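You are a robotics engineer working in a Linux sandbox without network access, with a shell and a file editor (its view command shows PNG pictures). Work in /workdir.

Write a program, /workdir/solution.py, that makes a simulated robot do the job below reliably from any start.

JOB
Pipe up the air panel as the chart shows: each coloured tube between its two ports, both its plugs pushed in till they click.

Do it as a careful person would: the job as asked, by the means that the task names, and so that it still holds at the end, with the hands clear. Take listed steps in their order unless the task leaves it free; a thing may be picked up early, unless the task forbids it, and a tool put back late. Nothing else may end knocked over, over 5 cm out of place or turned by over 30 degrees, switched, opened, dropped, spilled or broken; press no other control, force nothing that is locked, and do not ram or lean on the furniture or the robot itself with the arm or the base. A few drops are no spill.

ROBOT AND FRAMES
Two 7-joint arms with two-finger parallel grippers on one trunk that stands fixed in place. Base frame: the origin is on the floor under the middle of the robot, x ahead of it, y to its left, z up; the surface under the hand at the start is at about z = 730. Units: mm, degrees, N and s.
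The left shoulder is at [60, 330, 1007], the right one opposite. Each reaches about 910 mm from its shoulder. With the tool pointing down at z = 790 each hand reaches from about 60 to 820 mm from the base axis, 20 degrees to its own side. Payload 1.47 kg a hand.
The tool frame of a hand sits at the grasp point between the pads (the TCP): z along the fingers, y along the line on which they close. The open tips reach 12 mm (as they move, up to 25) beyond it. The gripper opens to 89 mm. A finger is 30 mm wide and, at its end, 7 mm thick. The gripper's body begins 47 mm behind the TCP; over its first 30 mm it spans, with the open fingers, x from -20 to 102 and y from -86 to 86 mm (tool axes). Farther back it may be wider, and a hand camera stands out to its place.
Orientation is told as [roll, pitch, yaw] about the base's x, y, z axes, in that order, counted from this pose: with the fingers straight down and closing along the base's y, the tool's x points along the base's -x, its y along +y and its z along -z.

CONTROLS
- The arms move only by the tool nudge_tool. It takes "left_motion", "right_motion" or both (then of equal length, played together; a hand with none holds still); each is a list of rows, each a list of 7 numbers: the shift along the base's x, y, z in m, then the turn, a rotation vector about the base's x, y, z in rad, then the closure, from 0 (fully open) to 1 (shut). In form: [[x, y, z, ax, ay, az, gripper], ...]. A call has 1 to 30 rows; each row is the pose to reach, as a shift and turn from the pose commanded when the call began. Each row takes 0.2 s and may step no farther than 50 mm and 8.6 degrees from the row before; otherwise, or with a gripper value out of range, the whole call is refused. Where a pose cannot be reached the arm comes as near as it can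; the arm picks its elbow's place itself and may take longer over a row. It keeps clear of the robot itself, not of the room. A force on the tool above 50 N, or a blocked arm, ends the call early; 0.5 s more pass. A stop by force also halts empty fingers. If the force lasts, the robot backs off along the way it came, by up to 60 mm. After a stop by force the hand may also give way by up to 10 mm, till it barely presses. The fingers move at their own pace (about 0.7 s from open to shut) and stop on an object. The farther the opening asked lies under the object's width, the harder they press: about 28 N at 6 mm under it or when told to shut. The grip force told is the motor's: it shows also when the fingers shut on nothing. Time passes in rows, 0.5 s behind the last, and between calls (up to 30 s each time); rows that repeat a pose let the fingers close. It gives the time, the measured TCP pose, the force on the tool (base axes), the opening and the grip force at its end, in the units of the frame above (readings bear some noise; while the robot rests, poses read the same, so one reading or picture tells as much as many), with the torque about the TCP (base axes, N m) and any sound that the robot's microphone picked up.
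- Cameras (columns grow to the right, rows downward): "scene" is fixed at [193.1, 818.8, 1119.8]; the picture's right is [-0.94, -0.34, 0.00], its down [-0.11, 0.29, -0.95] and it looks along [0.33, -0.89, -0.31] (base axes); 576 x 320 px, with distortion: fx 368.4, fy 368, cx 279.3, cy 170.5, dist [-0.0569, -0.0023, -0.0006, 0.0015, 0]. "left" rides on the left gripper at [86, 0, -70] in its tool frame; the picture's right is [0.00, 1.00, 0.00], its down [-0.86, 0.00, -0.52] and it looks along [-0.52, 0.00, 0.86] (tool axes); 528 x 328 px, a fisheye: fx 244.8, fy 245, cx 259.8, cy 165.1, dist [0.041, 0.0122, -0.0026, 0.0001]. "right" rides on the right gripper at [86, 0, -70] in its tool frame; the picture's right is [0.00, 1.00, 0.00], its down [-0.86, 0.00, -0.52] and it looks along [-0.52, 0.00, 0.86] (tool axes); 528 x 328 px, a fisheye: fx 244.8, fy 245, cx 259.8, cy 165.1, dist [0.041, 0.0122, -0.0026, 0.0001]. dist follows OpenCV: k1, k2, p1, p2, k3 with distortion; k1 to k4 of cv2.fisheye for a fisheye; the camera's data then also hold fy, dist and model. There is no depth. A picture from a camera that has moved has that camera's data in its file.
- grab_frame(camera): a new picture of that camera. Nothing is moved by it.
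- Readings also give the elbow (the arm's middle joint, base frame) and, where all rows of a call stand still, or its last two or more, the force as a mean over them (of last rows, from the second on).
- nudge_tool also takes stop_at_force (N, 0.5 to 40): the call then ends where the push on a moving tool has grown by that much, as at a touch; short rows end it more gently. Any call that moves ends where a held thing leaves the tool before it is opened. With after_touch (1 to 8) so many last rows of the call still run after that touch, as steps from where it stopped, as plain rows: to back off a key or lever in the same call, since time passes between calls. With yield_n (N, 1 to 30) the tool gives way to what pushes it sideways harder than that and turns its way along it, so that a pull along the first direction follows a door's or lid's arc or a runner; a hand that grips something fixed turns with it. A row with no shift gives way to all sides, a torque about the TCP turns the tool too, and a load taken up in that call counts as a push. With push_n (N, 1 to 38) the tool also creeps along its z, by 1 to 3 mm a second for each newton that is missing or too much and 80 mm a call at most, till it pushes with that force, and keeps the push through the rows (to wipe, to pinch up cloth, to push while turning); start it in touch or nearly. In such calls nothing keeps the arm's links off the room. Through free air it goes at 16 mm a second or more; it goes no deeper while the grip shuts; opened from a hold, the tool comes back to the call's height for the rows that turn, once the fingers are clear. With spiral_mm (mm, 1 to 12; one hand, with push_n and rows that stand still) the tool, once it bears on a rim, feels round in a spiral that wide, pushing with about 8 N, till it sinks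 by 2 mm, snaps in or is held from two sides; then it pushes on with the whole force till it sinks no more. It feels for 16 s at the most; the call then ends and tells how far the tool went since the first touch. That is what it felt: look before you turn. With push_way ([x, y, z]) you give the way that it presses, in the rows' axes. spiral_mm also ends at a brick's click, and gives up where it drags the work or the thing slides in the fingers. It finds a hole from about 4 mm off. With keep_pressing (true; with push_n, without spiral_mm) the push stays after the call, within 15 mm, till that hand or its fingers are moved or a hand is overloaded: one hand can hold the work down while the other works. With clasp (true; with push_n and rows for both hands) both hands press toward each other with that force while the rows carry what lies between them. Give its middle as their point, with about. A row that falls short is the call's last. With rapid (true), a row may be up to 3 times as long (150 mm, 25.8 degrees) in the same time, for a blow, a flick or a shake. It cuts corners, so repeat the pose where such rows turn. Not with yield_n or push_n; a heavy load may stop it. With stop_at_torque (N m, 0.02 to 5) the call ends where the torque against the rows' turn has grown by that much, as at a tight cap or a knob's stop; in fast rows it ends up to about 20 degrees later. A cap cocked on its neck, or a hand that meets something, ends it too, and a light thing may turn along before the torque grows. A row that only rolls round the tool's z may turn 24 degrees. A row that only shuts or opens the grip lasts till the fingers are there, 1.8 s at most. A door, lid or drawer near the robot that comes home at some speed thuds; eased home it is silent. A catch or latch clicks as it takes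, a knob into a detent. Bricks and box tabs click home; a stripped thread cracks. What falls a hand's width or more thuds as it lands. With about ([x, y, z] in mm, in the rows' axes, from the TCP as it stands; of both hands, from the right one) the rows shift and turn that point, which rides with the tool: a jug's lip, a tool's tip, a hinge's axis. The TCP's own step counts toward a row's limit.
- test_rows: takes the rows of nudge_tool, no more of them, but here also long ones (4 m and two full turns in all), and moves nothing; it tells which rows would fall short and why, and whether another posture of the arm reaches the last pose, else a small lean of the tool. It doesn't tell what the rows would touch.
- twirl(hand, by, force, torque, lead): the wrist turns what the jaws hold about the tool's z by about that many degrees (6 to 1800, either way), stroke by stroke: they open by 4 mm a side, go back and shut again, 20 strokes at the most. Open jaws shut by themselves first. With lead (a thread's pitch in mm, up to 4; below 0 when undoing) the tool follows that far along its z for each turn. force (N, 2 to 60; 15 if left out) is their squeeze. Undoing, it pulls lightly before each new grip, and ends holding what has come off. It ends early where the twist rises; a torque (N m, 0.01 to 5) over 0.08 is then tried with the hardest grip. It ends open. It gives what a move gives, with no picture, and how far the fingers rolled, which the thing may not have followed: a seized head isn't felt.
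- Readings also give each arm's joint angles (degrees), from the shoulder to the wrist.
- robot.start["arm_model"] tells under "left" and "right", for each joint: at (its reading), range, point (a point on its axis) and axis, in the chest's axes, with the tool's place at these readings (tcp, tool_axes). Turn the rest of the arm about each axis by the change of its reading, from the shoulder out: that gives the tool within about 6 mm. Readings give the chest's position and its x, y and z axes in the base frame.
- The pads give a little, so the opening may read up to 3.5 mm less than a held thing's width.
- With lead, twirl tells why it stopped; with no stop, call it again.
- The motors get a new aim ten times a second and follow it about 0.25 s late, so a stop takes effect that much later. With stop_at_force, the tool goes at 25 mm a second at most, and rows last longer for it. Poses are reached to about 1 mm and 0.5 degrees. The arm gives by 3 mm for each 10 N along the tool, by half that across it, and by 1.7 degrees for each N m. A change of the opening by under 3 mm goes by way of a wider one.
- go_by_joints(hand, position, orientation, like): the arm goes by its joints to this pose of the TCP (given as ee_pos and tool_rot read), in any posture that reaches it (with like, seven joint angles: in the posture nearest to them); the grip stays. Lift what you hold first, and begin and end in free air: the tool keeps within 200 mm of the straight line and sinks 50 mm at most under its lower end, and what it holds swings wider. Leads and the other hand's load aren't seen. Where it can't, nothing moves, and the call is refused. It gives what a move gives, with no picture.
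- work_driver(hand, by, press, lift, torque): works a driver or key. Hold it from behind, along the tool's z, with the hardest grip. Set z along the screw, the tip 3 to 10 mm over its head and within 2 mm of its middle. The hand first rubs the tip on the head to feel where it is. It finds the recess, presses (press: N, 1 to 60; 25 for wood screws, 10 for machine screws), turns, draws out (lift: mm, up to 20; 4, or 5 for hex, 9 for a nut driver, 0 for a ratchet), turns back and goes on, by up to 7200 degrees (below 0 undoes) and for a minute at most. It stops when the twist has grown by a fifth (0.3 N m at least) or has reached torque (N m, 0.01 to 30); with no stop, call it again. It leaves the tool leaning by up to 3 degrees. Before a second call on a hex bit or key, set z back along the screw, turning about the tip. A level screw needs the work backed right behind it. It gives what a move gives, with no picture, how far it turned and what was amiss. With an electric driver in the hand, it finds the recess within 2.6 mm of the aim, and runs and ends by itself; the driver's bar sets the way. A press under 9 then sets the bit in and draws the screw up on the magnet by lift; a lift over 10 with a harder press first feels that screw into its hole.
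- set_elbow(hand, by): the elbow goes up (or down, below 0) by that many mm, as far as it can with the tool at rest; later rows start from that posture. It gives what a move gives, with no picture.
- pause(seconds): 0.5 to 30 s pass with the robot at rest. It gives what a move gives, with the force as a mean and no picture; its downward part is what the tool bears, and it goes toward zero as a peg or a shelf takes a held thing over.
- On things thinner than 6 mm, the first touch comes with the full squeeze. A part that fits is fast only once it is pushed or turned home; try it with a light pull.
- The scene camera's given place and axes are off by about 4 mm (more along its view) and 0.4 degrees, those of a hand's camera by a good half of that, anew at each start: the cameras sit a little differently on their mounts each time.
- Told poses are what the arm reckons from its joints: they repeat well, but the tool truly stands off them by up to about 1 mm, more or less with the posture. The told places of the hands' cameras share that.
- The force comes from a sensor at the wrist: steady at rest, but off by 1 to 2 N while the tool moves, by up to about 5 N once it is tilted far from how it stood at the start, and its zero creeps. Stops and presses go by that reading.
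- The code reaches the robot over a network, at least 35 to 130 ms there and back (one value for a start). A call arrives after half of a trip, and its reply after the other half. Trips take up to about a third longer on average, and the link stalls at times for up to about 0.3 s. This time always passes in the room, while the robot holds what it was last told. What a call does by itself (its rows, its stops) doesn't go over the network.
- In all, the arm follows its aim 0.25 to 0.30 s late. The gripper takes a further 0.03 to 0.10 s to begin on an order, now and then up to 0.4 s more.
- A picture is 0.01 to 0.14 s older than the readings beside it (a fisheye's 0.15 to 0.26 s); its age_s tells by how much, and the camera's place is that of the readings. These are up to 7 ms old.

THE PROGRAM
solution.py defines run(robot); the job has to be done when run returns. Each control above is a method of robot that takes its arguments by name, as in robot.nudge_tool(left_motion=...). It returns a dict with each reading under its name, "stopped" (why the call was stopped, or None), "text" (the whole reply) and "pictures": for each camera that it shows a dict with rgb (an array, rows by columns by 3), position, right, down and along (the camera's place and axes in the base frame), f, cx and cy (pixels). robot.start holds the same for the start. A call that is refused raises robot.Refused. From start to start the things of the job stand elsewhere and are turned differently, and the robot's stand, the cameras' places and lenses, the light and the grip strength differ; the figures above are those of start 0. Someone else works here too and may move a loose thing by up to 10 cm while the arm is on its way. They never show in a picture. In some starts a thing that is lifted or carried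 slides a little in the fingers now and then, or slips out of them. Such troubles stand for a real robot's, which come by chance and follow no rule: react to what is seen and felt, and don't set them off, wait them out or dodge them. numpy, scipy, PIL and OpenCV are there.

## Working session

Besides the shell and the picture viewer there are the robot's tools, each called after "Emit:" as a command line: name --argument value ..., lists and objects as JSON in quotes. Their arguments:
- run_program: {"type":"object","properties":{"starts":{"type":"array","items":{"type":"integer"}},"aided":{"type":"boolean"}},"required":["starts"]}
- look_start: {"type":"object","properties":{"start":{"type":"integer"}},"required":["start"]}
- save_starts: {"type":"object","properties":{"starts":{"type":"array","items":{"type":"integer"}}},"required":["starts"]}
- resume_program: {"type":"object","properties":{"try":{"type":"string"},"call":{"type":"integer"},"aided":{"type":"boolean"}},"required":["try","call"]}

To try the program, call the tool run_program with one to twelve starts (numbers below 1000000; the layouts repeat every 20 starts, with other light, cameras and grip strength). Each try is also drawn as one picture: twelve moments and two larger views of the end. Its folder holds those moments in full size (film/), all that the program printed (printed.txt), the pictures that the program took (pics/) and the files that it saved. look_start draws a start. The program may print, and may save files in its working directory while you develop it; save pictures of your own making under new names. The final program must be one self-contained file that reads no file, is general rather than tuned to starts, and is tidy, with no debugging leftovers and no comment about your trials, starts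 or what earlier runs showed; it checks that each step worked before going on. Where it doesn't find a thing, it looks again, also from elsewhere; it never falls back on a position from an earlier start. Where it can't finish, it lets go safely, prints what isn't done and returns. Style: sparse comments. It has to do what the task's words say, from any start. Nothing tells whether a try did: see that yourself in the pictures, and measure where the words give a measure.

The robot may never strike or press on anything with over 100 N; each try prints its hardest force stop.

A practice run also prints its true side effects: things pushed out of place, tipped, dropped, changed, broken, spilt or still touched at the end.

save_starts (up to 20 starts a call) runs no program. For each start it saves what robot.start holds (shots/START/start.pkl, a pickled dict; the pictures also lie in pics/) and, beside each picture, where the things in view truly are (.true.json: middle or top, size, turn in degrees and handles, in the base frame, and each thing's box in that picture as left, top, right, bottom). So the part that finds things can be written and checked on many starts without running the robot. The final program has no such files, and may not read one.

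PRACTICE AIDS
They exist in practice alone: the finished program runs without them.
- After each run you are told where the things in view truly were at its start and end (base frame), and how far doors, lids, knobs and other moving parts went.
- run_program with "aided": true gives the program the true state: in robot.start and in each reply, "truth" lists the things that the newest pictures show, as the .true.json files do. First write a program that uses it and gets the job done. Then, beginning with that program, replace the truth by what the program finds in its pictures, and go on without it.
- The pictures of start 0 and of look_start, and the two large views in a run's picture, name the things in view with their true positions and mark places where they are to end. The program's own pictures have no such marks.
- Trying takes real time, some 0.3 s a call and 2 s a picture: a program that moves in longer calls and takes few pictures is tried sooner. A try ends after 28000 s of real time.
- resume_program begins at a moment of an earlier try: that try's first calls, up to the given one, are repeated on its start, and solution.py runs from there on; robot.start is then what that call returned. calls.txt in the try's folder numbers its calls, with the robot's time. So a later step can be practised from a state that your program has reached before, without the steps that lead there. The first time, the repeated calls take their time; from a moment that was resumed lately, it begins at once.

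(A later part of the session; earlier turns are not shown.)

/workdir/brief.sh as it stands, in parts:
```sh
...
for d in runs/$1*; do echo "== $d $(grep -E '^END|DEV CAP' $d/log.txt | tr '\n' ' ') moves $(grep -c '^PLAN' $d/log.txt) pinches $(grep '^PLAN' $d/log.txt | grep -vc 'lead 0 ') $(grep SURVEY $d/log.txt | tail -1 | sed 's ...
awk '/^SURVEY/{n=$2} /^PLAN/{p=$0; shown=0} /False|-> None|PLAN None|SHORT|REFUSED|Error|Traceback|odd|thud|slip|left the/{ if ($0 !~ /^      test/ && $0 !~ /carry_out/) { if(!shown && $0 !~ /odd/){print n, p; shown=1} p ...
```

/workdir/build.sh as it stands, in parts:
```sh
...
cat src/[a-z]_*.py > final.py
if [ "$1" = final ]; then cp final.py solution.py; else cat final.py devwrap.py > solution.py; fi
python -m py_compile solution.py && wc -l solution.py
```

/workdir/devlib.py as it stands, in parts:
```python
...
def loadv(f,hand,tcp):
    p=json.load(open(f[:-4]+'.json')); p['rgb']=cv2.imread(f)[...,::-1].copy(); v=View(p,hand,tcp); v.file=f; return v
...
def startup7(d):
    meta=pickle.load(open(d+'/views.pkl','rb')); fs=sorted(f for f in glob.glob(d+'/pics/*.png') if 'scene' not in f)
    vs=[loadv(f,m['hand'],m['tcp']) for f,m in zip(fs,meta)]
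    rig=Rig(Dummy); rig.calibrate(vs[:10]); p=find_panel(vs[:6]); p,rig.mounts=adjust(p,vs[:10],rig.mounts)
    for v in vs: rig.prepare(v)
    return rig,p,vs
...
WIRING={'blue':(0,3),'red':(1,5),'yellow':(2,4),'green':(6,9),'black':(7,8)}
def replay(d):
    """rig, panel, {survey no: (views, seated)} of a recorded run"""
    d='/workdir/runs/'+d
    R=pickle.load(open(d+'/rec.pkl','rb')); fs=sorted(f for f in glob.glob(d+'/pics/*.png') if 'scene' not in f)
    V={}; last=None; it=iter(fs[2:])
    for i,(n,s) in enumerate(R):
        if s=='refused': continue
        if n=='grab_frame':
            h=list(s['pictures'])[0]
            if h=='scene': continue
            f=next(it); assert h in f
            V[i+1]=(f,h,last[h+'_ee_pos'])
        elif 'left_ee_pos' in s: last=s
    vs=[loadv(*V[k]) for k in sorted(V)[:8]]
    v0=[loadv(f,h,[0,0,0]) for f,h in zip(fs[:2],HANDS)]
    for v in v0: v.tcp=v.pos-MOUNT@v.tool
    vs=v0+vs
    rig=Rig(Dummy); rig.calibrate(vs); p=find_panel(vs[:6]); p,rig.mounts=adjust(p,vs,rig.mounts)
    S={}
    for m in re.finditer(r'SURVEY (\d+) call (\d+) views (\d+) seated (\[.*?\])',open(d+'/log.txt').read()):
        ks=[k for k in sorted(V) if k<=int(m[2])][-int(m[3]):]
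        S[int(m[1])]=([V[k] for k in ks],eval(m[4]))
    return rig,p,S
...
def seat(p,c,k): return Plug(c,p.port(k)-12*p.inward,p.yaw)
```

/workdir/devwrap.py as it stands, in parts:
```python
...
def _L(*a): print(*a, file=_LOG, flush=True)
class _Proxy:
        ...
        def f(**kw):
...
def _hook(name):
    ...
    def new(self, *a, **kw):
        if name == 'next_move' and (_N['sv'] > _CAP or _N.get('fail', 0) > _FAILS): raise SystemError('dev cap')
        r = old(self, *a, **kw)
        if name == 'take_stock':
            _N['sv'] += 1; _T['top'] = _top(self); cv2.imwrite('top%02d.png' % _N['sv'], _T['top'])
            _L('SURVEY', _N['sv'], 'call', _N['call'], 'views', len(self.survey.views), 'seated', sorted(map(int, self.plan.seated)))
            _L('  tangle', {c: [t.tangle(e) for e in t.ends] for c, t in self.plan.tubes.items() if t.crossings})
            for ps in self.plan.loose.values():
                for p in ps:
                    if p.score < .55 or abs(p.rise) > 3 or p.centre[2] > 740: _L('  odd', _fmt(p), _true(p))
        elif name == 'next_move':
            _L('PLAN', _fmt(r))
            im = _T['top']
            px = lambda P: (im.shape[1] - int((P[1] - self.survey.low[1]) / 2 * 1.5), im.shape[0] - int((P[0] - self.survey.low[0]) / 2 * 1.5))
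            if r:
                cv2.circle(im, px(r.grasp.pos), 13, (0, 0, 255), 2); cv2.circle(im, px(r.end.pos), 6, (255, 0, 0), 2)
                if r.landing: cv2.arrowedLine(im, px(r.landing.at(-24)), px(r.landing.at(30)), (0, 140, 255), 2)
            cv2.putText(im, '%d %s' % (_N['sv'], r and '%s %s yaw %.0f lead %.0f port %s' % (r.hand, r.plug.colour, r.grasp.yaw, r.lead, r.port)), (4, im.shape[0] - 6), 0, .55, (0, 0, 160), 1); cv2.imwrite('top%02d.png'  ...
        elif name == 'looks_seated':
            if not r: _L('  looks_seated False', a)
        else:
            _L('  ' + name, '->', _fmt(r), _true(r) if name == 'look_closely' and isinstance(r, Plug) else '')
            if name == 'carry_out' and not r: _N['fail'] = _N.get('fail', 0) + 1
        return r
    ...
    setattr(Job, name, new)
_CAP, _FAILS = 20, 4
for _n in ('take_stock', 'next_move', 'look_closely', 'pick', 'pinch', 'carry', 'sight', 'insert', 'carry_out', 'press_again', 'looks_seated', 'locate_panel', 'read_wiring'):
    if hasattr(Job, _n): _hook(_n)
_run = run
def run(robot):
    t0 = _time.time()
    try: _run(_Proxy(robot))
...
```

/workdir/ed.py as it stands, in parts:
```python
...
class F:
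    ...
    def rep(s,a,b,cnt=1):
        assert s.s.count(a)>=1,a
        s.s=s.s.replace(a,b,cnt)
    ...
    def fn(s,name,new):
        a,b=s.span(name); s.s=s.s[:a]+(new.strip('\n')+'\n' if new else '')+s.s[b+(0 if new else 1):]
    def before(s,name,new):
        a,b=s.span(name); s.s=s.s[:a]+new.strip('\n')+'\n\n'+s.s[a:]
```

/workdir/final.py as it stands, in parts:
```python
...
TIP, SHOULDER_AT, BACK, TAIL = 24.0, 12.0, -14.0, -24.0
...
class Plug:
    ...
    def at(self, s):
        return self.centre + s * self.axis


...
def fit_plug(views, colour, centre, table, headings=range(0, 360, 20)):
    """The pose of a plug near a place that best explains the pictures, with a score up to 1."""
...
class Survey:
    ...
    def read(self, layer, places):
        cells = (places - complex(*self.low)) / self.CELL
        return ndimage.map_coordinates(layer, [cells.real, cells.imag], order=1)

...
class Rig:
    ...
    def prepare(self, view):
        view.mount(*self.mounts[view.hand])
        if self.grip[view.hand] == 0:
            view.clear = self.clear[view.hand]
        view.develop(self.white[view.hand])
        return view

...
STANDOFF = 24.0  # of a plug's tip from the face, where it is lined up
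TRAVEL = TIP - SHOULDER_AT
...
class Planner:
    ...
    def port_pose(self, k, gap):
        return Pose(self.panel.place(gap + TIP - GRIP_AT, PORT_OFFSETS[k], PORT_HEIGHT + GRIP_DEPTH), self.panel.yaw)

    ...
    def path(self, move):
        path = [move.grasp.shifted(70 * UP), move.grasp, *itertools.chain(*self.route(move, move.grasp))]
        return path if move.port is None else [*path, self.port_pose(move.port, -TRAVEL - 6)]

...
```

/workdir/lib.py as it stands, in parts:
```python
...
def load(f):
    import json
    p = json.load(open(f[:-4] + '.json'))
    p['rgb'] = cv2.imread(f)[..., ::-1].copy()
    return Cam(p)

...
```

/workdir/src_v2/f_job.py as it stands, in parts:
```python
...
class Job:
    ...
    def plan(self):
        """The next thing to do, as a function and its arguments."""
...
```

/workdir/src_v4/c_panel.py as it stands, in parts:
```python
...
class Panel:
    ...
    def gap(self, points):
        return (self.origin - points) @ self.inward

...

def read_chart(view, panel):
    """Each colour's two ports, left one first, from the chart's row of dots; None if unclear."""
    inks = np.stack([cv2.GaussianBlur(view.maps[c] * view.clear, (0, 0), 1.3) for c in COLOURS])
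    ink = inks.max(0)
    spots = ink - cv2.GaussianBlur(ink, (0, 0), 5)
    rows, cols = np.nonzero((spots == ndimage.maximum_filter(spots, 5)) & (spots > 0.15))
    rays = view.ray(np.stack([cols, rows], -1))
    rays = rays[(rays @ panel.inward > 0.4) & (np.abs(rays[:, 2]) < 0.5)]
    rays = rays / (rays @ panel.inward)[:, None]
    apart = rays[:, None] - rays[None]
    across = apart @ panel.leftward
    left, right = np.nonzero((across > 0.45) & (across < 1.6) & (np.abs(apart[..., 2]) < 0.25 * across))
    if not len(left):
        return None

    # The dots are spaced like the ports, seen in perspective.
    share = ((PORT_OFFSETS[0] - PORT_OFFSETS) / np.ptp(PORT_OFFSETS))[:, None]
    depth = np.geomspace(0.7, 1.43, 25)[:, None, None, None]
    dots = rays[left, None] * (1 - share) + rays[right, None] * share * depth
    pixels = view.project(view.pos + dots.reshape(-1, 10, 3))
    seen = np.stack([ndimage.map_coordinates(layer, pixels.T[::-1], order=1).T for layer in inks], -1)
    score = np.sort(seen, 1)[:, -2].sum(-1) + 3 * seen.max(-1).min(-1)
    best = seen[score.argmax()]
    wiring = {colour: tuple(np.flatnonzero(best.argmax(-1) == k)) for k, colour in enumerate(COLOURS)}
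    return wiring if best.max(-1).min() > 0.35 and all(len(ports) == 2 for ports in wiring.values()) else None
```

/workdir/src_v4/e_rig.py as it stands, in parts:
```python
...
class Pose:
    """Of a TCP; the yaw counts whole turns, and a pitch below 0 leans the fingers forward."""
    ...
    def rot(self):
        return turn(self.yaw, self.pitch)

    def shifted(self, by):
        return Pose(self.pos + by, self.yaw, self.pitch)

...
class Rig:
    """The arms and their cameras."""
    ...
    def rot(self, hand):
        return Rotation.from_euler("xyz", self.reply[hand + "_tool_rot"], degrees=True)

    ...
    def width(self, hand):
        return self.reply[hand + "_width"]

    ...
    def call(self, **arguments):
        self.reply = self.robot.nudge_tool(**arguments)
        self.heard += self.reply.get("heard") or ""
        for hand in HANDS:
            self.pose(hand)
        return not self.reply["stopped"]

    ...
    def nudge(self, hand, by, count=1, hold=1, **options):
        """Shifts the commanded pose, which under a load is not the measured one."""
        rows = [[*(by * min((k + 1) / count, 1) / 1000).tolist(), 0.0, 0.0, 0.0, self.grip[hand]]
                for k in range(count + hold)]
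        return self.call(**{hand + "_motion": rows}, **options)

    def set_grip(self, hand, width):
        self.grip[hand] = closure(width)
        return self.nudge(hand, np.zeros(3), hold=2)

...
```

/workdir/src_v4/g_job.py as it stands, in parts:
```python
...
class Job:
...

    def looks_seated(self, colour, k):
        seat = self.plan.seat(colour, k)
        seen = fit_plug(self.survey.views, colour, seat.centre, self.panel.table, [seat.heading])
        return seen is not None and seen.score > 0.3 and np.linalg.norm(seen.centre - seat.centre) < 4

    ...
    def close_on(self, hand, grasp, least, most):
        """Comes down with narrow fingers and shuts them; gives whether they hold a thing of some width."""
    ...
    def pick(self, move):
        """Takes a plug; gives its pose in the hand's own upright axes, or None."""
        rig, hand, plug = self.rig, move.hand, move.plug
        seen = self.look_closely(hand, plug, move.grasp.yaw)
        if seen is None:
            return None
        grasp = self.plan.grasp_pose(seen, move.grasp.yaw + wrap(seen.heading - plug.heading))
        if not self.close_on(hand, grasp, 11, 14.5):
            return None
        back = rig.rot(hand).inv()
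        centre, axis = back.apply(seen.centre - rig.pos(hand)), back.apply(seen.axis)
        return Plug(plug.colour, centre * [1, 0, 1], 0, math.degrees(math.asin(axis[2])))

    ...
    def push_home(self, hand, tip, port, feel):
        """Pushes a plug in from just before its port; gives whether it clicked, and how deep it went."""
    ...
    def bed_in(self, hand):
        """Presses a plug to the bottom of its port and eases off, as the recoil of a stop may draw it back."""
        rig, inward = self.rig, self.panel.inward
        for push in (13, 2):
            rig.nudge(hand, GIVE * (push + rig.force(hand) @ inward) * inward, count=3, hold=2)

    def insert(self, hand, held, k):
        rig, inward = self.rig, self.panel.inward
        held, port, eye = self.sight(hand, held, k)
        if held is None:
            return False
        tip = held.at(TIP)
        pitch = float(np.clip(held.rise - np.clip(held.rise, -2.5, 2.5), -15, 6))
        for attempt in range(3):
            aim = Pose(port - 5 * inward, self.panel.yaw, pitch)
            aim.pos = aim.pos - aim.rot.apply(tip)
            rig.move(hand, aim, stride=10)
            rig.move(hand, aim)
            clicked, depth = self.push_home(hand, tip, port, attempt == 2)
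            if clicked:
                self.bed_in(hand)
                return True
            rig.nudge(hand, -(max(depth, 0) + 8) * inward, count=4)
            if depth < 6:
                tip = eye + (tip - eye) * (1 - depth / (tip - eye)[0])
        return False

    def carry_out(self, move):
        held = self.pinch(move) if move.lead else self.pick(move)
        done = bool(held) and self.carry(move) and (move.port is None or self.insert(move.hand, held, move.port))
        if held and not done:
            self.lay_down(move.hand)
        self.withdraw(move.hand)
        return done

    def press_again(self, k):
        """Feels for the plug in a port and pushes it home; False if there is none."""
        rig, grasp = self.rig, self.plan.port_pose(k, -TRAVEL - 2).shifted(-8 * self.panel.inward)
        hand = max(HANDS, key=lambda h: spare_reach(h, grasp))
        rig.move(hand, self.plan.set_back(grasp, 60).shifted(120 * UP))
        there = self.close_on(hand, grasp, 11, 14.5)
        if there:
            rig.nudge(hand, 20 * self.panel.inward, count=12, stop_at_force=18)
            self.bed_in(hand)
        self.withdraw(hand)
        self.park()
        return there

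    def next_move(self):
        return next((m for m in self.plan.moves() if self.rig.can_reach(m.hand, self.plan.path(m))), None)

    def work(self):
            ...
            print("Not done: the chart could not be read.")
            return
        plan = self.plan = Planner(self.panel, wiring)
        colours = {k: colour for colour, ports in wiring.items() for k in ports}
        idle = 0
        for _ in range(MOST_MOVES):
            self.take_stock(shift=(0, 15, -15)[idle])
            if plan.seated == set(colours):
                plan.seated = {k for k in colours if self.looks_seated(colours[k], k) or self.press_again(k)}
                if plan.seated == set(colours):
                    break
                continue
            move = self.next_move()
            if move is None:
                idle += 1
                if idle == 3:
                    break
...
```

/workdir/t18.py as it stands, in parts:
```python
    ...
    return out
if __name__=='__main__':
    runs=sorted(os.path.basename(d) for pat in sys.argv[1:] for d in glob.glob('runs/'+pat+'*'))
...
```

View /workdir/v/a.png

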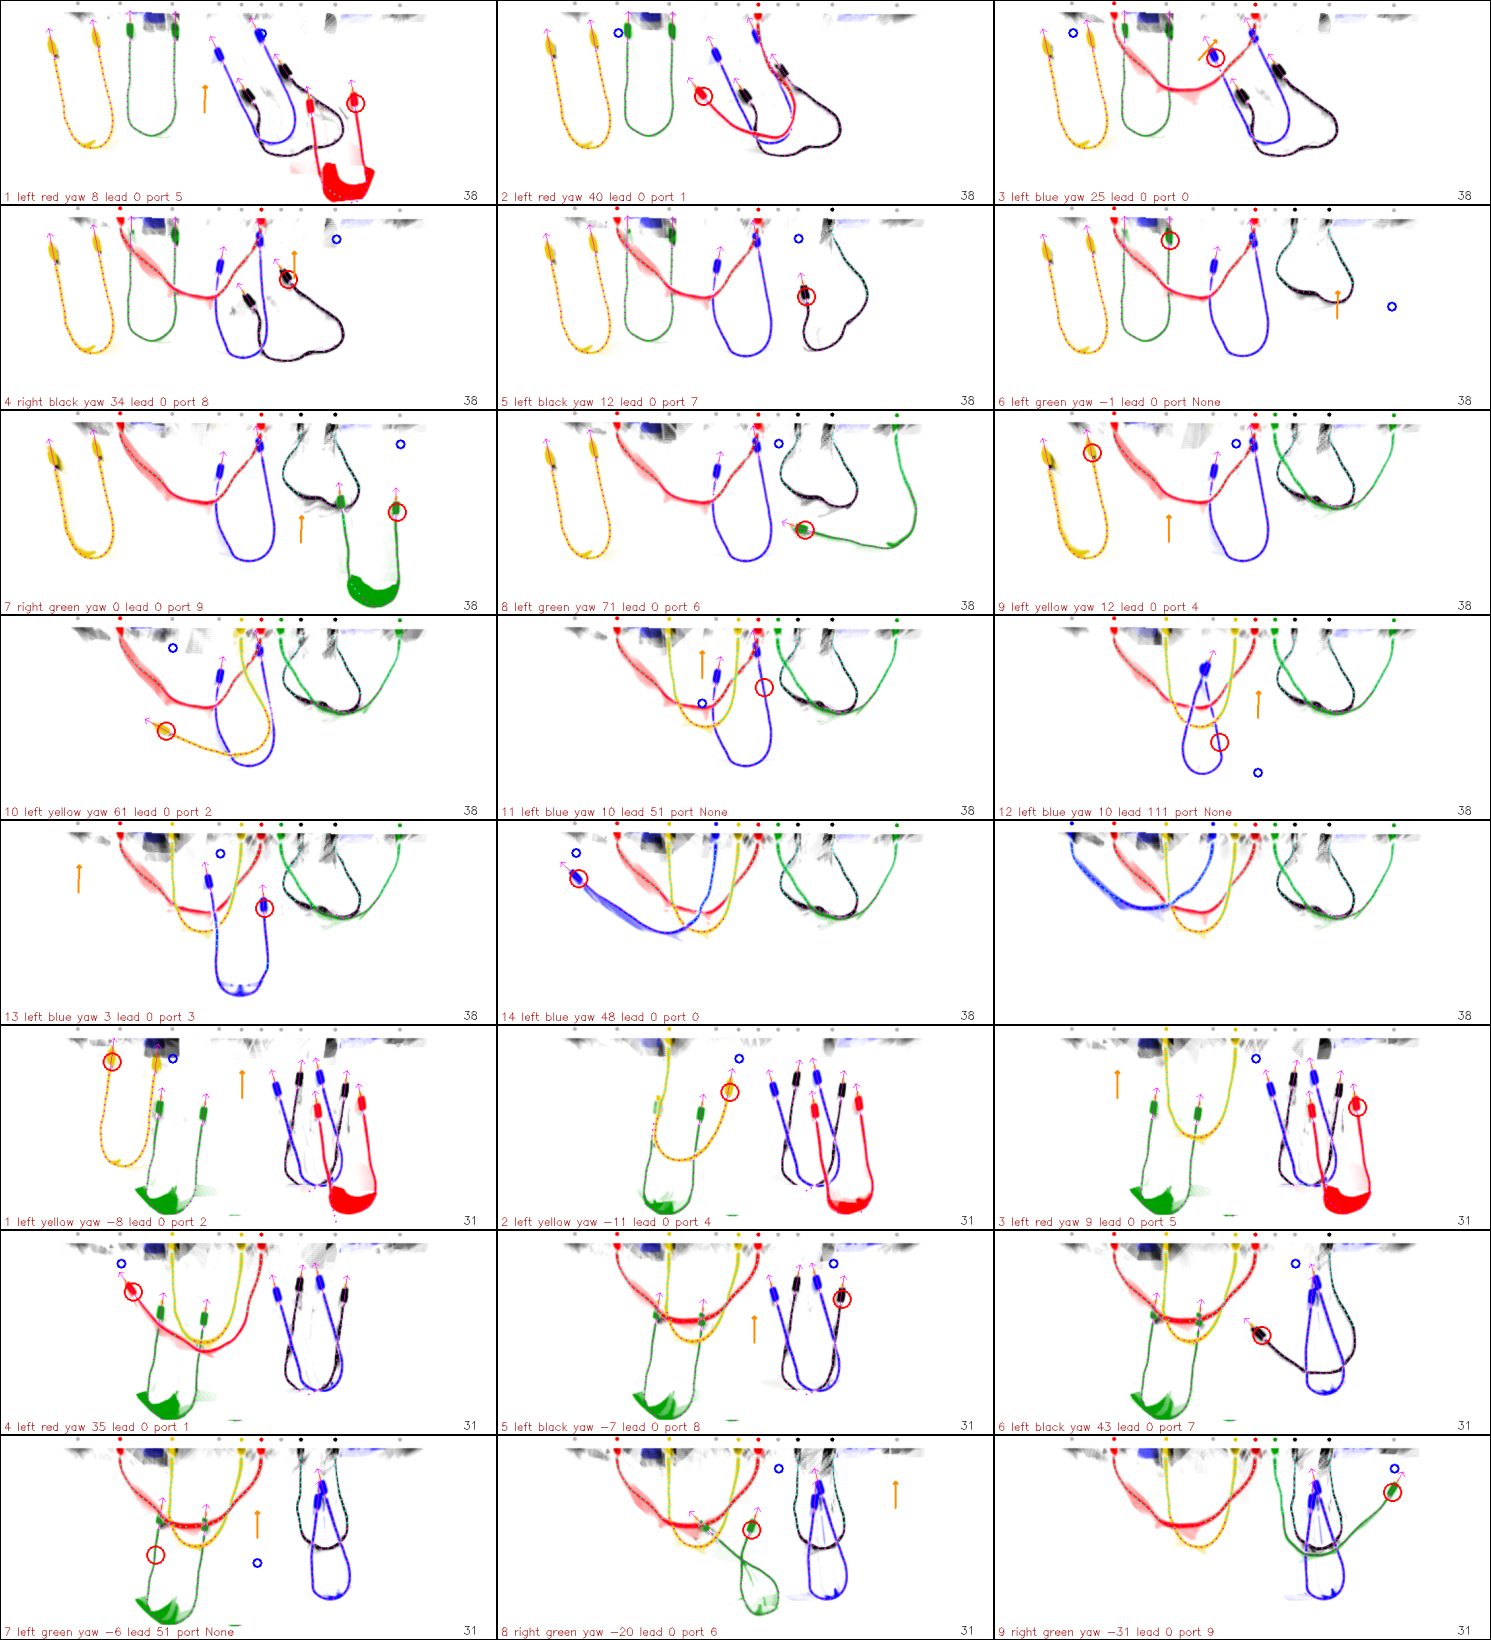

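```bash
cd /workdir && awk '/^SURVEY 3 /,/^SURVEY 4 /' runs/015_start38/log.txt | cut -c1-200; awk '/^SURVEY 4 /,/^SURVEY 5 /' runs/015_start31/log.txt | cut -c1-170 | tail -22; cat runs/015_start38/printed.txt
```

```text
SURVEY 3 call 94 views 4 seated [1, 5]
  tangle {'blue': [1, 1], 'black': [0, 0]}
PLAN left blue y25 lead 0 port 0 at [531.  90.] to [582. 378.] land [545. 108.] h-40
    #96 t=200 l [546.2, 163.4, 846.3] [0.2, 11.9, 25.4] F [-0.2, 0.5, 0.2] w 88.8 j [-34, 59, -118]   
    #98 t=202 l [530.6, 89.3, 831.1] [-0.1, 0.4, 25.2] F [0.1, 0.3, 0.0] w 88.8 j [-23, 56, -103]   
  look_closely -> <blue [536.6  93.8 736.2] h25 r-0 s0.94> 
    #100 t=203 l [530.8, 92.1, 817.7] [-0.2, 0.0, 25.1] F [0.2, 0.1, 0.0] w 21.6 j [-22, 54, -103]   
    #101 t=206 l [530.7, 91.0, 756.4] [0.4, 0.0, 25.1] F [0.1, 0.2, 0.1] w 21.6 j [-17, 47, -99]   
    #102 t=208 l [530.7, 91.0, 756.4] [0.4, 0.0, 25.1] F [0.1, 0.2, 0.2] w 12.8 j [-17, 47, -99]   
  pick -> <blue [  6.5  -0.  -20.2] h0 r-0 s0.00> 
    #103 t=212 l [531.2, 90.7, 826.5] [-0.2, 0.0, 25.0] F [0.1, 0.1, -0.2] w 12.8 j [-23, 56, -103]   
    #104 t=216 l [517.9, 91.3, 908.3] [-0.2, -0.2, -8.7] F [1.6, 0.1, -2.3] w 12.8 j [-34, 71, -138]  stopped in row 6 (left hand): the force on the tool changed by as much 
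  carry -> False 
    #105 t=223 l [516.2, 91.4, 759.5] [0.3, 0.0, -8.7] F [0.1, 0.1, 0.0] w 12.8 j [-22, 53, -128]   
    #106 t=224 l [516.2, 91.5, 759.5] [0.3, 0.0, -8.7] F [0.1, 0.4, 0.1] w 23.6 j [-22, 53, -128]   
    #107 t=226 l [516.9, 91.3, 880.0] [-0.2, -0.1, -8.7] F [-0.1, 0.4, -0.1] w 23.6 j [-32, 68, -136]   
    #108 t=227 l [513.9, 90.8, 940.3] [-0.1, 0.1, -0.3] F [0.0, 0.2, 0.0] w 88.8 j [-36, 73, -132]   
  carry_out -> False 
SURVEY 4 call 115 views 4 seated [1, 5]
    #142 t=316 l [484.7, 276.7, 817.0] [0.0, 2.4, 27.1] F [-0.1, -0.1, -0.3] w 12.8 j [-70, 79, -113]   
    #143 t=317 l [494.8, 289.2, 817.1] [-0.1, 0.8, 6.4] F [0.0, -0.3, -0.3] w 12.8 j [-71, 79, -132]   
    #144 t=320 l [529.7, 294.3, 816.7] [0.1, -0.2, 0.2] F [-0.2, -0.5, -0.4] w 12.8 j [-65, 75, -139]   
    #145 t=321 l [530.7, 293.7, 794.3] [0.2, 0.3, -0.3] F [-0.1, -0.3, -0.1] w 12.8 j [-62, 71, -138]   
  carry -> True 
  sight -> <red [  4.4  -0.2 -20.1] h0 r1 s0.95> [585.1 294.8 774.9] [-87.9   2.   73.8] 
    #147 t=323 l [552.4, 294.7, 794.6] [-0.3, -0.1, -0.2] F [0.1, -0.5, -0.2] w 12.8 j [-59, 69, -139]   
    #148 t=324 l [551.7, 295.5, 794.7] [0.1, -0.2, 0.3] F [0.2, -0.3, -0.4] w 12.8 j [-59, 69, -138]   
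    #149 t=326 l [556.0, 295.0, 795.8] [0.2, 0.3, 0.3] F [-0.9, -0.7, 2.4] w 12.8 j [-58, 69, -139]  stopped in row 7 (left hand): the force on the tool changed by as muc
    #150 t=327 l [547.9, 294.8, 794.8] [0.2, 0.2, 0.3] F [0.2, -0.1, -0.3] w 12.8 j [-59, 69, -138]   
    #151 t=328 l [550.8, 295.7, 794.8] [0.1, -0.2, -0.2] F [0.0, -0.1, -0.1] w 12.8 j [-59, 69, -139]   
    #152 t=329 l [550.7, 294.9, 795.8] [-0.4, -0.2, -0.2] F [0.0, -0.2, -0.2] w 12.8 j [-59, 69, -139]   
    #153 t=332 l [565.3, 295.4, 796.1] [-0.2, 0.3, -0.3] F [3.3, -0.6, -1.8] w 12.8 j [-56, 68, -140]  stopped in row 10 (left hand): the force on the tool changed by as 
    #154 t=334 l [567.1, 295.3, 795.9] [0.1, 0.6, -0.4] F [-1.9, 0.2, 1.0] w 12.8 j [-55, 67, -141] snap stopped in row 9 (left hand): the force on the tool changed by as
    #155 t=336 l [567.2, 295.2, 796.0] [0.2, 1.0, -0.4] F [-16.0, 2.0, 8.1] w 12.8 j [-55, 67, -141]   
    #156 t=338 l [566.8, 295.3, 795.6] [0.0, 0.0, -0.3] F [-0.1, -0.5, -0.4] w 12.8 j [-56, 67, -140]   
  insert -> True 
    #157 t=339 l [566.7, 295.3, 795.6] [0.0, 0.0, -0.3] F [0.1, -0.2, -0.2] w 23.5 j [-56, 67, -140]   
    #158 t=341 l [566.9, 294.8, 879.4] [0.0, 0.0, -0.3] F [-0.1, -0.1, -0.2] w 23.5 j [-62, 77, -145]   
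    #159 t=342 l [464.3, 295.6, 939.1] [-0.1, -0.2, 0.3] F [-0.1, -0.3, -0.2] w 88.4 j [-93, 109, -143]   
  carry_out -> True 
SURVEY 5 call 172 views 8 seated [1, 2, 4, 5]
```

View /workdir/runs/015_start38/film.png

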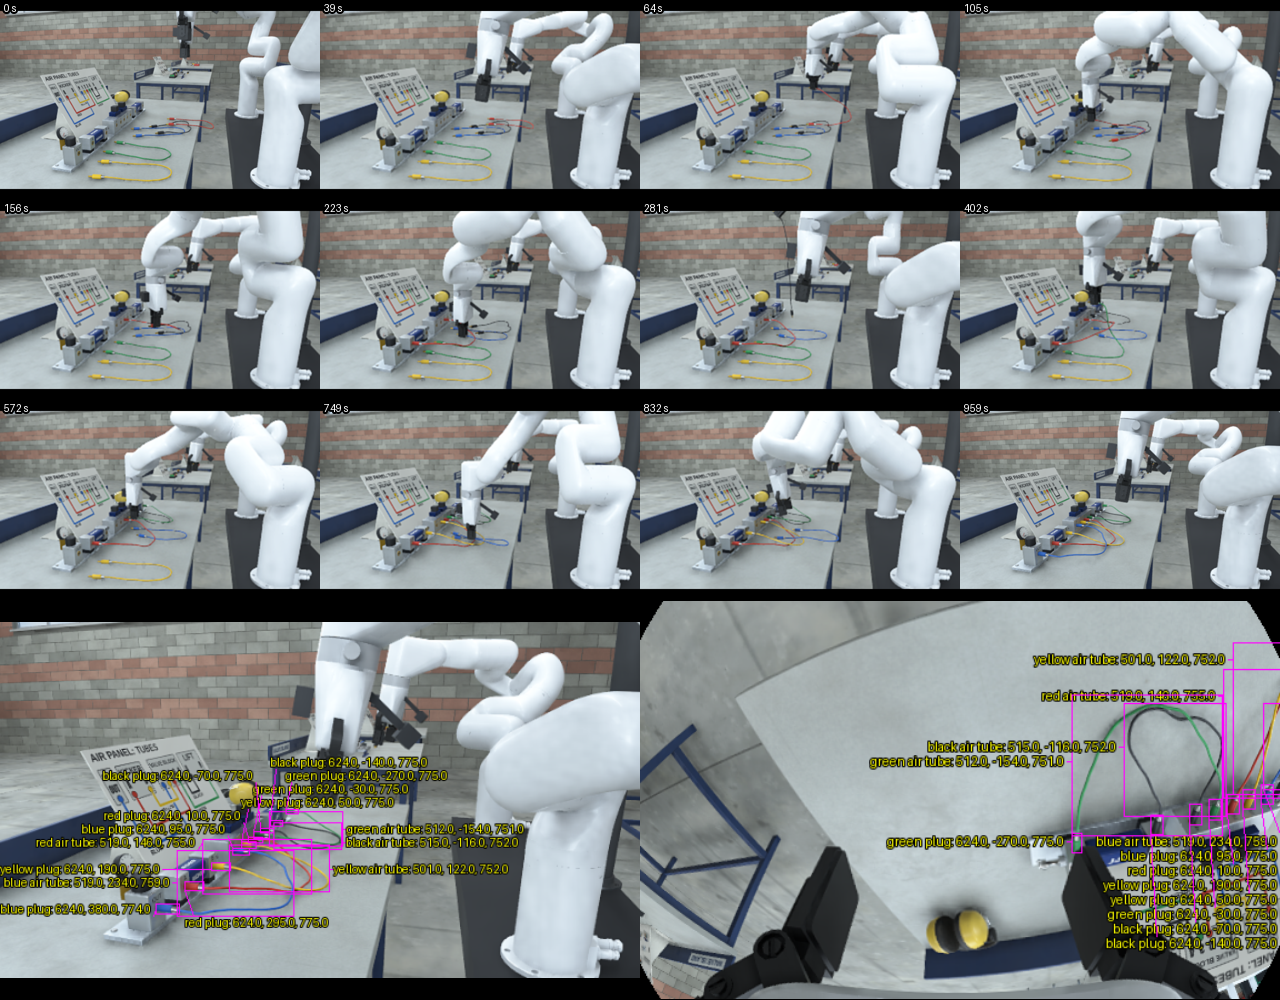

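```bash
cd /workdir && cat > t19.py <<'E'
from devlib import *
import multiprocessing as mp, inspect
src=open('src/c_panel.py').read()
s=src[src.index('def read_chart'):].replace('def read_chart','def rc2').rsplit('    return wiring if',1)[0]+"    b=np.sort(best,-1)\n    return wiring=={k:v for k,v in WIRING.items()}, round(float(b[:,-1].min()),2), round(float((b[:,-1]-b[:,-2]).min()),2)\n"
exec(s)
def job(run):
    rig,p,S=replay(run)
    d='/workdir/runs/'+run
    R=pickle.load(open(d+'/rec.pkl','rb')); fs=sorted(f for f in glob.glob(d+'/pics/*.png') if 'scene' not in f)
    G=[];last=None;it=iter(fs[2:])
    for i,(n,s) in enumerate(R):
        if s=='refused': continue
        if n=='grab_frame':
            h=list(s['pictures'])[0]; G.append((next(it),h,last[h+'_ee_pos']))
        elif 'left_ee_pos' in s: last=s
    first=[g[0] for g in G].index(S[1][0][0][0])
    ch=rc2(rig.prepare(loadv(*G[first-1])),p)
    views,seated=S[max(S)]
    vs=[rig.prepare(loadv(*a)) for a in views]
    o=[];sc=[];off=[]
    for k in range(10):
        c=[c for c in WIRING if k in WIRING[c]][0]; st=seat(p,c,k)
        q=fit_plug(vs,c,st.centre,p.table,[st.heading])
        o.append(p.gap(q.centre)-12); sc.append(q.score); off.append(np.linalg.norm(q.centre-st.centre))
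    return f"{run:12} looks {first-8} {ch} gap "+' '.join('%4.1f'%x for x in o)+' | min score %.2f max off %.1f'%(min(sc),max(off))
if __name__=='__main__':
    runs=sorted(os.path.basename(d) for pat in sys.argv[1:] for d in glob.glob('runs/'+pat+'*'))
    with mp.Pool(2) as P:
        for o in P.imap(job,runs): print(o,flush=True)
E
OMP_NUM_THREADS=1 python t19.py 013 014 015
```

```text
013_start0   looks 1 (True, 0.93, 0.92) gap -0.2 -0.9 -0.7  0.3 -0.2 -0.7  0.1 -1.5  2.4 -0.3 | min score 0.41 max off 2.7
013_start1   looks 1 (True, 0.94, 0.93) gap -0.8 -1.0 -0.3  0.5  0.4  0.1  0.6  0.3  0.9  0.1 | min score 0.41 max off 2.3
013_start13  looks 1 (True, 0.89, 0.89) gap -0.4 -1.0  0.2  0.2  0.3  0.2  0.3 -0.0 -0.4 -0.9 | min score 0.43 max off 1.7
013_start17  looks 1 (True, 0.93, 0.93) gap -0.6 -1.2 -0.6 -0.1 -0.5 -1.0 -0.3 -0.9 -1.1 -1.0 | min score 0.39 max off 1.8
013_start19  looks 1 (True, 0.96, 0.95) gap -0.5 -1.5 -1.5 -0.6 -1.0 -1.1 -0.8 -1.3 -1.5 -1.3 | min score 0.42 max off 1.8
013_start2   looks 1 (True, 0.87, 0.86) gap -0.6 -0.9 -0.8  0.1 -0.1 -0.8 -0.1 -0.8 -0.6 -1.2 | min score 0.41 max off 1.5
013_start5   looks 1 (True, 0.81, 0.8) gap -0.7 -0.6 -1.0 -0.3 -0.5 -1.0 -0.5 -2.9 -0.9 -0.9 | min score 0.40 max off 3.1
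013_start8   looks 1 (True, 0.86, 0.85) gap -0.0 -0.6 -0.7  0.0 -0.2 -0.9 -0.3 -0.5 -0.2 -0.8 | min score 0.40 max off 2.1
014_start20  looks 1 (True, 0.87, 0.86) gap -0.6 -1.0 -1.8  0.1 -0.3 -0.8 -0.3 -1.5 -0.8 -1.4 | min score 0.38 max off 2.0
014_start23  looks 1 (True, 0.92, 0.92) gap -0.8 -1.6 -0.7 -0.2 -0.2 -1.1 -0.6 -2.0 -1.3 -1.3 | min score 0.40 max off 2.1
014_start24  looks 1 (True, 0.86, 0.84) gap -0.3 -0.8 -0.2 -0.0  0.3 -0.4 -0.0 -1.0 -1.4 -0.6 | min score 0.37 max off 1.6
014_start26  looks 1 (True, 0.93, 0.93) gap -0.9 -1.2 -1.0 -0.3 -0.5 -1.0 -0.2 -1.9 -2.0 -1.1 | min score 0.40 max off 2.0
014_start27  looks 1 (True, 0.9, 0.89) gap -0.2 -0.4 -0.7  0.3  0.0 -0.8 -0.1 -1.6 -1.7 -1.2 | min score 0.37 max off 2.1
014_start29  looks 1 (True, 0.96, 0.96) gap -0.8 -1.0 -0.3  0.5  0.6  0.1  2.4  1.1  2.1 -0.1 | min score 0.38 max off 3.3
014_start30  looks 1 (True, 0.91, 0.91) gap -0.7 -1.0 -0.2  0.3  0.2 -0.4  0.5 -1.8 -0.2  1.9 | min score 0.37 max off 2.1
015_start31  looks 1 (True, 0.88, 0.87) gap -1.1 -1.5 -1.0 -0.5 -0.7 -1.1 -0.5 -1.0 -1.1 -1.5 | min score 0.38 max off 2.5
015_start32  looks 1 (True, 0.93, 0.92) gap -0.7 -0.9 -1.1  0.1 -0.3 -1.0 -0.1 -0.6 -1.6 -0.8 | min score 0.39 max off 1.7
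015_start34  looks 1 (True, 0.88, 0.87) gap -0.5 -1.1 -0.4 -0.1 -0.3 -0.8 -0.2 -1.2 -1.3 -1.0 | min score 0.39 max off 1.8
015_start35  looks 1 (True, 0.93, 0.92) gap -0.7 -0.6 -0.7  0.5  0.4 -0.3  0.4  0.6  0.5 -0.3 | min score 0.39 max off 2.4
015_start36  looks 1 (True, 0.93, 0.92) gap -0.5 -1.0 -1.1 -0.2 -0.4 -0.7 -0.2 -1.8 -1.4 -0.8 | min score 0.38 max off 1.8
015_start38  looks 1 (True, 0.94, 0.93) gap -0.1 -0.9 -0.0  0.3  0.0 -0.4 -0.1 -1.2 -0.9 -1.7 | min score 0.37 max off 3.3
015_start44  looks 1 (True, 0.85, 0.83) gap -0.1 -0.9  0.2 -0.1  0.1 -0.4  0.1 -0.9 -0.4 -1.1 | min score 0.37 max off 2.4
015_start49  looks 1 (True, 0.93, 0.93) gap -0.5 -1.5 -0.2  0.3  0.1 -0.5 -0.1 -0.7 -1.1 -0.4 | min score 0.42 max off 1.7
```

```bash
cd /workdir && python - <<'E'
from ed import F
with F('src/e_rig.py') as f:
    f.rep("""        self.reply = self.robot.nudge_tool(**arguments)
""","""        try:
            self.reply = self.robot.nudge_tool(**arguments)
        except self.robot.Refused:
            return False
""")
with F('src/g_job.py') as f:
    f.fn('looks_seated','')
    f.fn('insert','''
    def insert(self, hand, held, k):
        """Aims by eye; where a try meets the panel, that touch tells how far the tip truly stands ahead."""
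        rig, inward, ahead = self.rig, self.panel.inward, None
        for attempt in range(4):
            held, port, eye = self.sight(hand, held, k)
            if held is None or rig.width(hand) < LEAST_PLUG:
                return False
            tip = held.at(TIP)
            if ahead is not None:
                tip = eye + (tip - eye) * (ahead - eye[0]) / (tip - eye)[0]
            pitch = float(np.clip(held.rise - np.clip(held.rise, -2.5, 2.5), -15, 6))
            aim = Pose(port - 5 * inward, self.panel.yaw, pitch)
            aim.pos = aim.pos - aim.rot.apply(tip)
            rig.move(hand, aim, stride=10)
            rig.move(hand, aim)
            if rig.width(hand) < LEAST_PLUG:
                return False
            clicked, depth = self.push_home(hand, tip, port, feel=attempt > 1)
            if clicked:
                self.bed_in(hand)
                return True
            if depth < 6:
                ahead = tip[0] - depth
            rig.nudge(hand, -(max(depth, 0) + 8) * inward, count=4)
            rig.move(hand, self.plan.port_pose(k, STANDOFF), stride=10)
        return False
''')
    f.rep("""GIVE =""","""LEAST_PLUG, MOST_PLUG = 11.0, 14.5  # finger opening on a plug's body
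GIVE =""")
    f.rep("self.close_on(hand, grasp, 11, 14.5)","self.close_on(hand, grasp, LEAST_PLUG, MOST_PLUG)",2)
    f.rep("self.plan.port_pose(k, -TRAVEL - 2).shifted(-8 * self.panel.inward)","self.plan.port_pose(k, -3)")
    f.before('next_move','''
    def is_home(self, colour, k):
        """Checks a plug that was put in; one that stands out, or is not seen, is pressed again."""
        seat = self.plan.seat(colour, k)
        seen = fit_plug(self.survey.views, colour, seat.centre, self.panel.table, [seat.heading])
        there = seen is not None and seen.score > 0.3 and np.linalg.norm(seen.centre - seat.centre) < 4
        if there and self.panel.gap(seen.centre) < SHOULDER_AT + 1.5:
            return True
        return self.press_again(k) or there
''')
    f.rep("if self.looks_seated(colours[k], k) or self.press_again(k)}","if self.is_home(colours[k], k)}")
with F('devwrap.py') as f:
    f.rep("""        elif name == 'looks_seated':
            if not r: _L('  looks_seated False', a)""","""        elif name == 'is_home':
            if not r: _L('  is_home False', a)""")
    f.rep("'looks_seated', 'locate","'is_home', 'locate")
    f.rep("_CAP, _FAILS = 20, 4","_CAP, _FAILS = 26, 9")
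    f.rep("""_run = run
def run(robot):
""","""def _faults():
    S = {'carry': 0, 'moves': None, 'ins': 0, 'try': 0, 'final': 0}
    def drop(rig, hand):
        _L('  FAULT drop'); rig.set_grip(hand, 30); rig.set_grip(hand, 0)
    carry, move, sight, insert, push, home = Job.carry, Rig.move, Job.sight, Job.insert, Job.push_home, Job.is_home
    def carry2(self, m):
        S['carry'] += 1; S['moves'] = _DROPS.get(S['carry'])
        r = carry(self, m); S['moves'] = None
        return r
    def move2(self, hand, *a, **kw):
        r = move(self, hand, *a, **kw)
        if S['moves']:
            S['moves'] -= 1
            if not S['moves']: drop(self, hand); return False
        return r
    def insert2(self, *a):
        S['ins'] += 1; S['try'] = 0
        return insert(self, *a)
    def sight2(self, hand, held, k):
        h, port, eye = sight(self, hand, held, k); S['try'] += 1
        if S['ins'] in _AIM: _L('  FAULT aim'); port = port + _AIM[S['ins']]
        if S['ins'] == _LOSE: drop(self.rig, hand)
        return h, port, eye
    def push2(self, hand, tip, port, feel):
        if S['ins'] in _HALF:
            _L('  FAULT half'); self.rig.nudge(hand, _HALF[S['ins']] * self.panel.inward, count=6); S['skip'] = True
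            return True, 5
        return push(self, hand, tip, port, feel)
    bed = Job.bed_in
    def bed2(self, hand):
        if not S.pop('skip', False): bed(self, hand)
    def home2(self, colour, k):
        S['final'] += 1
        if _PRESS and S['final'] <= 10: return self.press_again(k) or home(self, colour, k)
        return home(self, colour, k)
    Job.carry, Rig.move, Job.sight, Job.insert, Job.push_home, Job.is_home, Job.bed_in = carry2, move2, sight2, insert2, push2, home2, bed2
_DROPS, _AIM, _LOSE, _HALF, _PRESS = {1: 5, 4: 3, 7: 2}, {2: np.array([0, 3.8, 0])}, 4, {7: 12.0}, True
_run = run
def run(robot):
    if 'truth' in robot.start: _faults()
""")
E
./build.sh; sed -i 's/odd|thud/odd|FAULT|thud/' brief.sh
```

```text
1461 solution.py
```

Emit:
run_program --starts '[2,6,15,17]' --aided true

```text
start 2: the program ran to its end; ended at 1185 s after 581 calls; force stops 0; side effects: none; picture: runs/016_start2/film.png
truly, at the start (base frame, mm): blue air tube middle [393.0, -11.0, 736.0]; blue plug middle [527.0, -15.0, 736.0], turned -113.0 degrees; blue plug middle [492.0, -98.0, 736.0], turned -113.0 degrees; red air tube middle [269.0, -387.0, 731.0]; red plug middle [381.0, -312.0, 736.0], turned -76.0 degrees; red plug middle [403.0, -398.0, 736.0], turned -76.0 degrees; yellow air tube middle [362.0, 148.0, 733.0]; yellow plug middle [479.0, 202.0, 736.0], turned -83.0 degrees; yellow plug middle [498.0, 114.0, 736.0], turned -83.0 degrees; green air tube middle [307.0, 27.0, 733.0]; green plug middle [392.0, 145.0, 737.0], turned -54.0 degrees; green plug middle [446.0, 26.0, 736.0], turned -68.0 degrees; black air tube middle [323.0, -203.0, 733.0]; black plug middle [454.0, -169.0, 736.0], turned -95.0 degrees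; black plug middle [446.0, -259.0, 736.0], turned -95.0 degrees
truly, at the end (base frame, mm): blue air tube middle [469.0, 137.0, 752.0]; blue plug middle [574.0, 280.0, 774.0], turned -89.0 degrees; blue plug middle [574.0, -5.0, 774.0], turned -90.0 degrees; red air tube middle [468.0, 52.0, 754.0]; red plug middle [574.0, 195.0, 775.0], turned -89.0 degrees; red plug middle [574.0, -90.0, 775.0], turned -90.0 degrees; yellow air tube middle [451.0, 29.0, 748.0]; yellow plug middle [570.0, 90.0, 774.0], turned -90.0 degrees; yellow plug middle [574.0, -50.0, 775.0], turned -90.0 degrees; green air tube middle [461.0, -255.0, 752.0]; green plug middle [574.0, -130.0, 775.0], turned -90.0 degrees; green plug middle [574.0, -370.0, 775.0], turned -90.0 degrees; black air tube middle [452.0, -193.0, 749.0]; black plug middle [574.0, -170.0, 774.0], turned -90.0 degrees; black plug middle [574.0, -240.0, 775.0], turned -90.0 degrees

start 6: the program ran to its end; ended at 1292 s after 643 calls; force stops 0; side effects: none; picture: runs/016_start6/film.png
truly, at the start (base frame, mm): blue air tube middle [397.0, 16.0, 733.0]; blue plug middle [532.0, 21.0, 736.0], turned -104.0 degrees; blue plug middle [505.0, -65.0, 736.0], turned -107.0 degrees; red air tube middle [342.0, -253.0, 732.0]; red plug middle [477.0, -253.0, 736.0], turned -109.0 degrees; red plug middle [448.0, -338.0, 736.0], turned -109.0 degrees; yellow air tube middle [340.0, 317.0, 732.0]; yellow plug middle [462.0, 376.0, 736.0], turned -83.0 degrees; yellow plug middle [472.0, 288.0, 736.0], turned -83.0 degrees; green air tube middle [384.0, 99.0, 735.0]; green plug middle [489.0, 195.0, 736.0], turned -61.0 degrees; green plug middle [507.0, 114.0, 736.0], turned -58.0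 degrees; black air tube middle [444.0, -151.0, 733.0]; black plug middle [574.0, -113.0, 736.0], turned -93.0 degrees; black plug middle [569.0, -203.0, 736.0], turned -93.0 degrees
truly, at the end (base frame, mm): blue air tube middle [522.0, 192.0, 752.0]; blue plug middle [624.0, 330.0, 775.0], turned -90.0 degrees; blue plug middle [624.0, 45.0, 775.0], turned -90.0 degrees; red air tube middle [518.0, 103.0, 755.0]; red plug middle [624.0, 245.0, 775.0], turned -90.0 degrees; red plug middle [624.0, -40.0, 775.0], turned -90.0 degrees; yellow air tube middle [502.0, 59.0, 749.0]; yellow plug middle [624.0, 140.0, 774.0], turned -89.0 degrees; yellow plug middle [624.0, 0.0, 775.0], turned -90.0 degrees; green air tube middle [511.0, -200.0, 755.0]; green plug middle [624.0, -320.0, 775.0], turned 90.0 degrees; green plug middle [624.0, -80.0, 775.0], turned 90.0 degrees; black air tube middle [500.0, -163.0, 750.0]; black plug middle [624.0, -120.0, 775.0], turned -90.0 degrees; black plug middle [624.0, -190.0, 775.0], turned -90.0 degrees

start 15: the program ran to its end; ended at 870 s after 415 calls; force stops 0; side effects: none; picture: runs/016_start15/film.png
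truly, at the start (base frame, mm): blue air tube middle [343.0, 53.0, 733.0]; blue plug middle [455.0, 141.0, 736.0], turned -62.0 degrees; blue plug middle [471.0, 50.0, 736.0], turned -75.0 degrees; red air tube middle [368.0, -220.0, 733.0]; red plug middle [503.0, -212.0, 736.0], turned -106.0 degrees; red plug middle [478.0, -298.0, 736.0], turned -106.0 degrees; yellow air tube middle [293.0, 367.0, 733.0]; yellow plug middle [389.0, 462.0, 736.0], turned -65.0 degrees; yellow plug middle [427.0, 381.0, 736.0], turned -65.0 degrees; green air tube middle [394.0, 203.0, 733.0]; green plug middle [510.0, 245.0, 736.0], turned -78.0 degrees; green plug middle [529.0, 157.0, 736.0], turned -78.0 degrees; black air tube middle [331.0, -91.0, 733.0]; black plug middle [430.0, -27.0, 736.0], turned -80.0 degrees; black plug middle [478.0, -98.0, 736.0], turned -86.0 degrees
truly, at the end (base frame, mm): blue air tube middle [469.0, 285.0, 755.0]; blue plug middle [574.0, 430.0, 775.0], turned -90.0 degrees; blue plug middle [574.0, 145.0, 775.0], turned -90.0 degrees; red air tube middle [469.0, 203.0, 753.0]; red plug middle [574.0, 345.0, 775.0], turned -90.0 degrees; red plug middle [574.0, 60.0, 775.0], turned -90.0 degrees; yellow air tube middle [447.0, 170.0, 751.0]; yellow plug middle [574.0, 240.0, 775.0], turned -90.0 degrees; yellow plug middle [567.0, 100.0, 773.0], turned -90.0 degrees; green air tube middle [451.0, 179.0, 733.0]; green plug middle [566.0, 255.0, 736.0], turned -57.0 degrees; green plug middle [570.0, 183.0, 736.0], turned -42.0 degrees; black air tube middle [451.0, -55.0, 750.0]; black plug middle [574.0, -20.0, 775.0], turned -90.0 degrees; black plug middle [574.0, -90.0, 775.0], turned -90.0 degrees
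Not done: the green tube is not in port 3.
Not done: the green tube is not in port lift B.

start 17: the program ran to its end; ended at 1229 s after 629 calls; force stops 0; side effects: none; picture: runs/016_start17/film.png
truly, at the start (base frame, mm): blue air tube middle [422.0, 44.0, 734.0]; blue plug middle [510.0, 147.0, 736.0], turned -59.0 degrees; blue plug middle [555.0, 69.0, 736.0], turned -64.0 degrees; red air tube middle [385.0, -103.0, 734.0]; red plug middle [514.0, -62.0, 736.0], turned -93.0 degrees; red plug middle [511.0, -152.0, 736.0], turned -92.0 degrees; yellow air tube middle [437.0, 511.0, 733.0]; yellow plug middle [570.0, 484.0, 736.0], turned -121.0 degrees; yellow plug middle [523.0, 406.0, 736.0], turned -121.0 degrees; green air tube middle [322.0, 107.0, 731.0]; green plug middle [437.0, 177.0, 736.0], turned -78.0 degrees; green plug middle [456.0, 91.0, 737.0], turned -78.0 degrees; black air tube middle [452.0, -41.0, 734.0]; black plug middle [589.0, -28.0, 736.0], turned -105.0 degrees; black plug middle [564.0, -114.0, 736.0], turned -102.0 degrees
truly, at the end (base frame, mm): blue air tube middle [520.0, 283.0, 751.0]; blue plug middle [624.0, 430.0, 775.0], turned -90.0 degrees; blue plug middle [624.0, 145.0, 775.0], turned -89.0 degrees; red air tube middle [519.0, 200.0, 754.0]; red plug middle [624.0, 345.0, 775.0], turned -89.0 degrees; red plug middle [624.0, 60.0, 775.0], turned -89.0 degrees; yellow air tube middle [502.0, 170.0, 748.0]; yellow plug middle [624.0, 240.0, 774.0], turned -90.0 degrees; yellow plug middle [624.0, 100.0, 775.0], turned -89.0 degrees; green air tube middle [511.0, -101.0, 751.0]; green plug middle [624.0, 20.0, 775.0], turned -89.0 degrees; green plug middle [624.0, -220.0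, 775.0], turned -90.0 degrees; black air tube middle [500.0, -55.0, 752.0]; black plug middle [624.0, -90.0, 775.0], turned 90.0 degrees; black plug middle [624.0, -20.0, 775.0], turned 89.0 degrees
```

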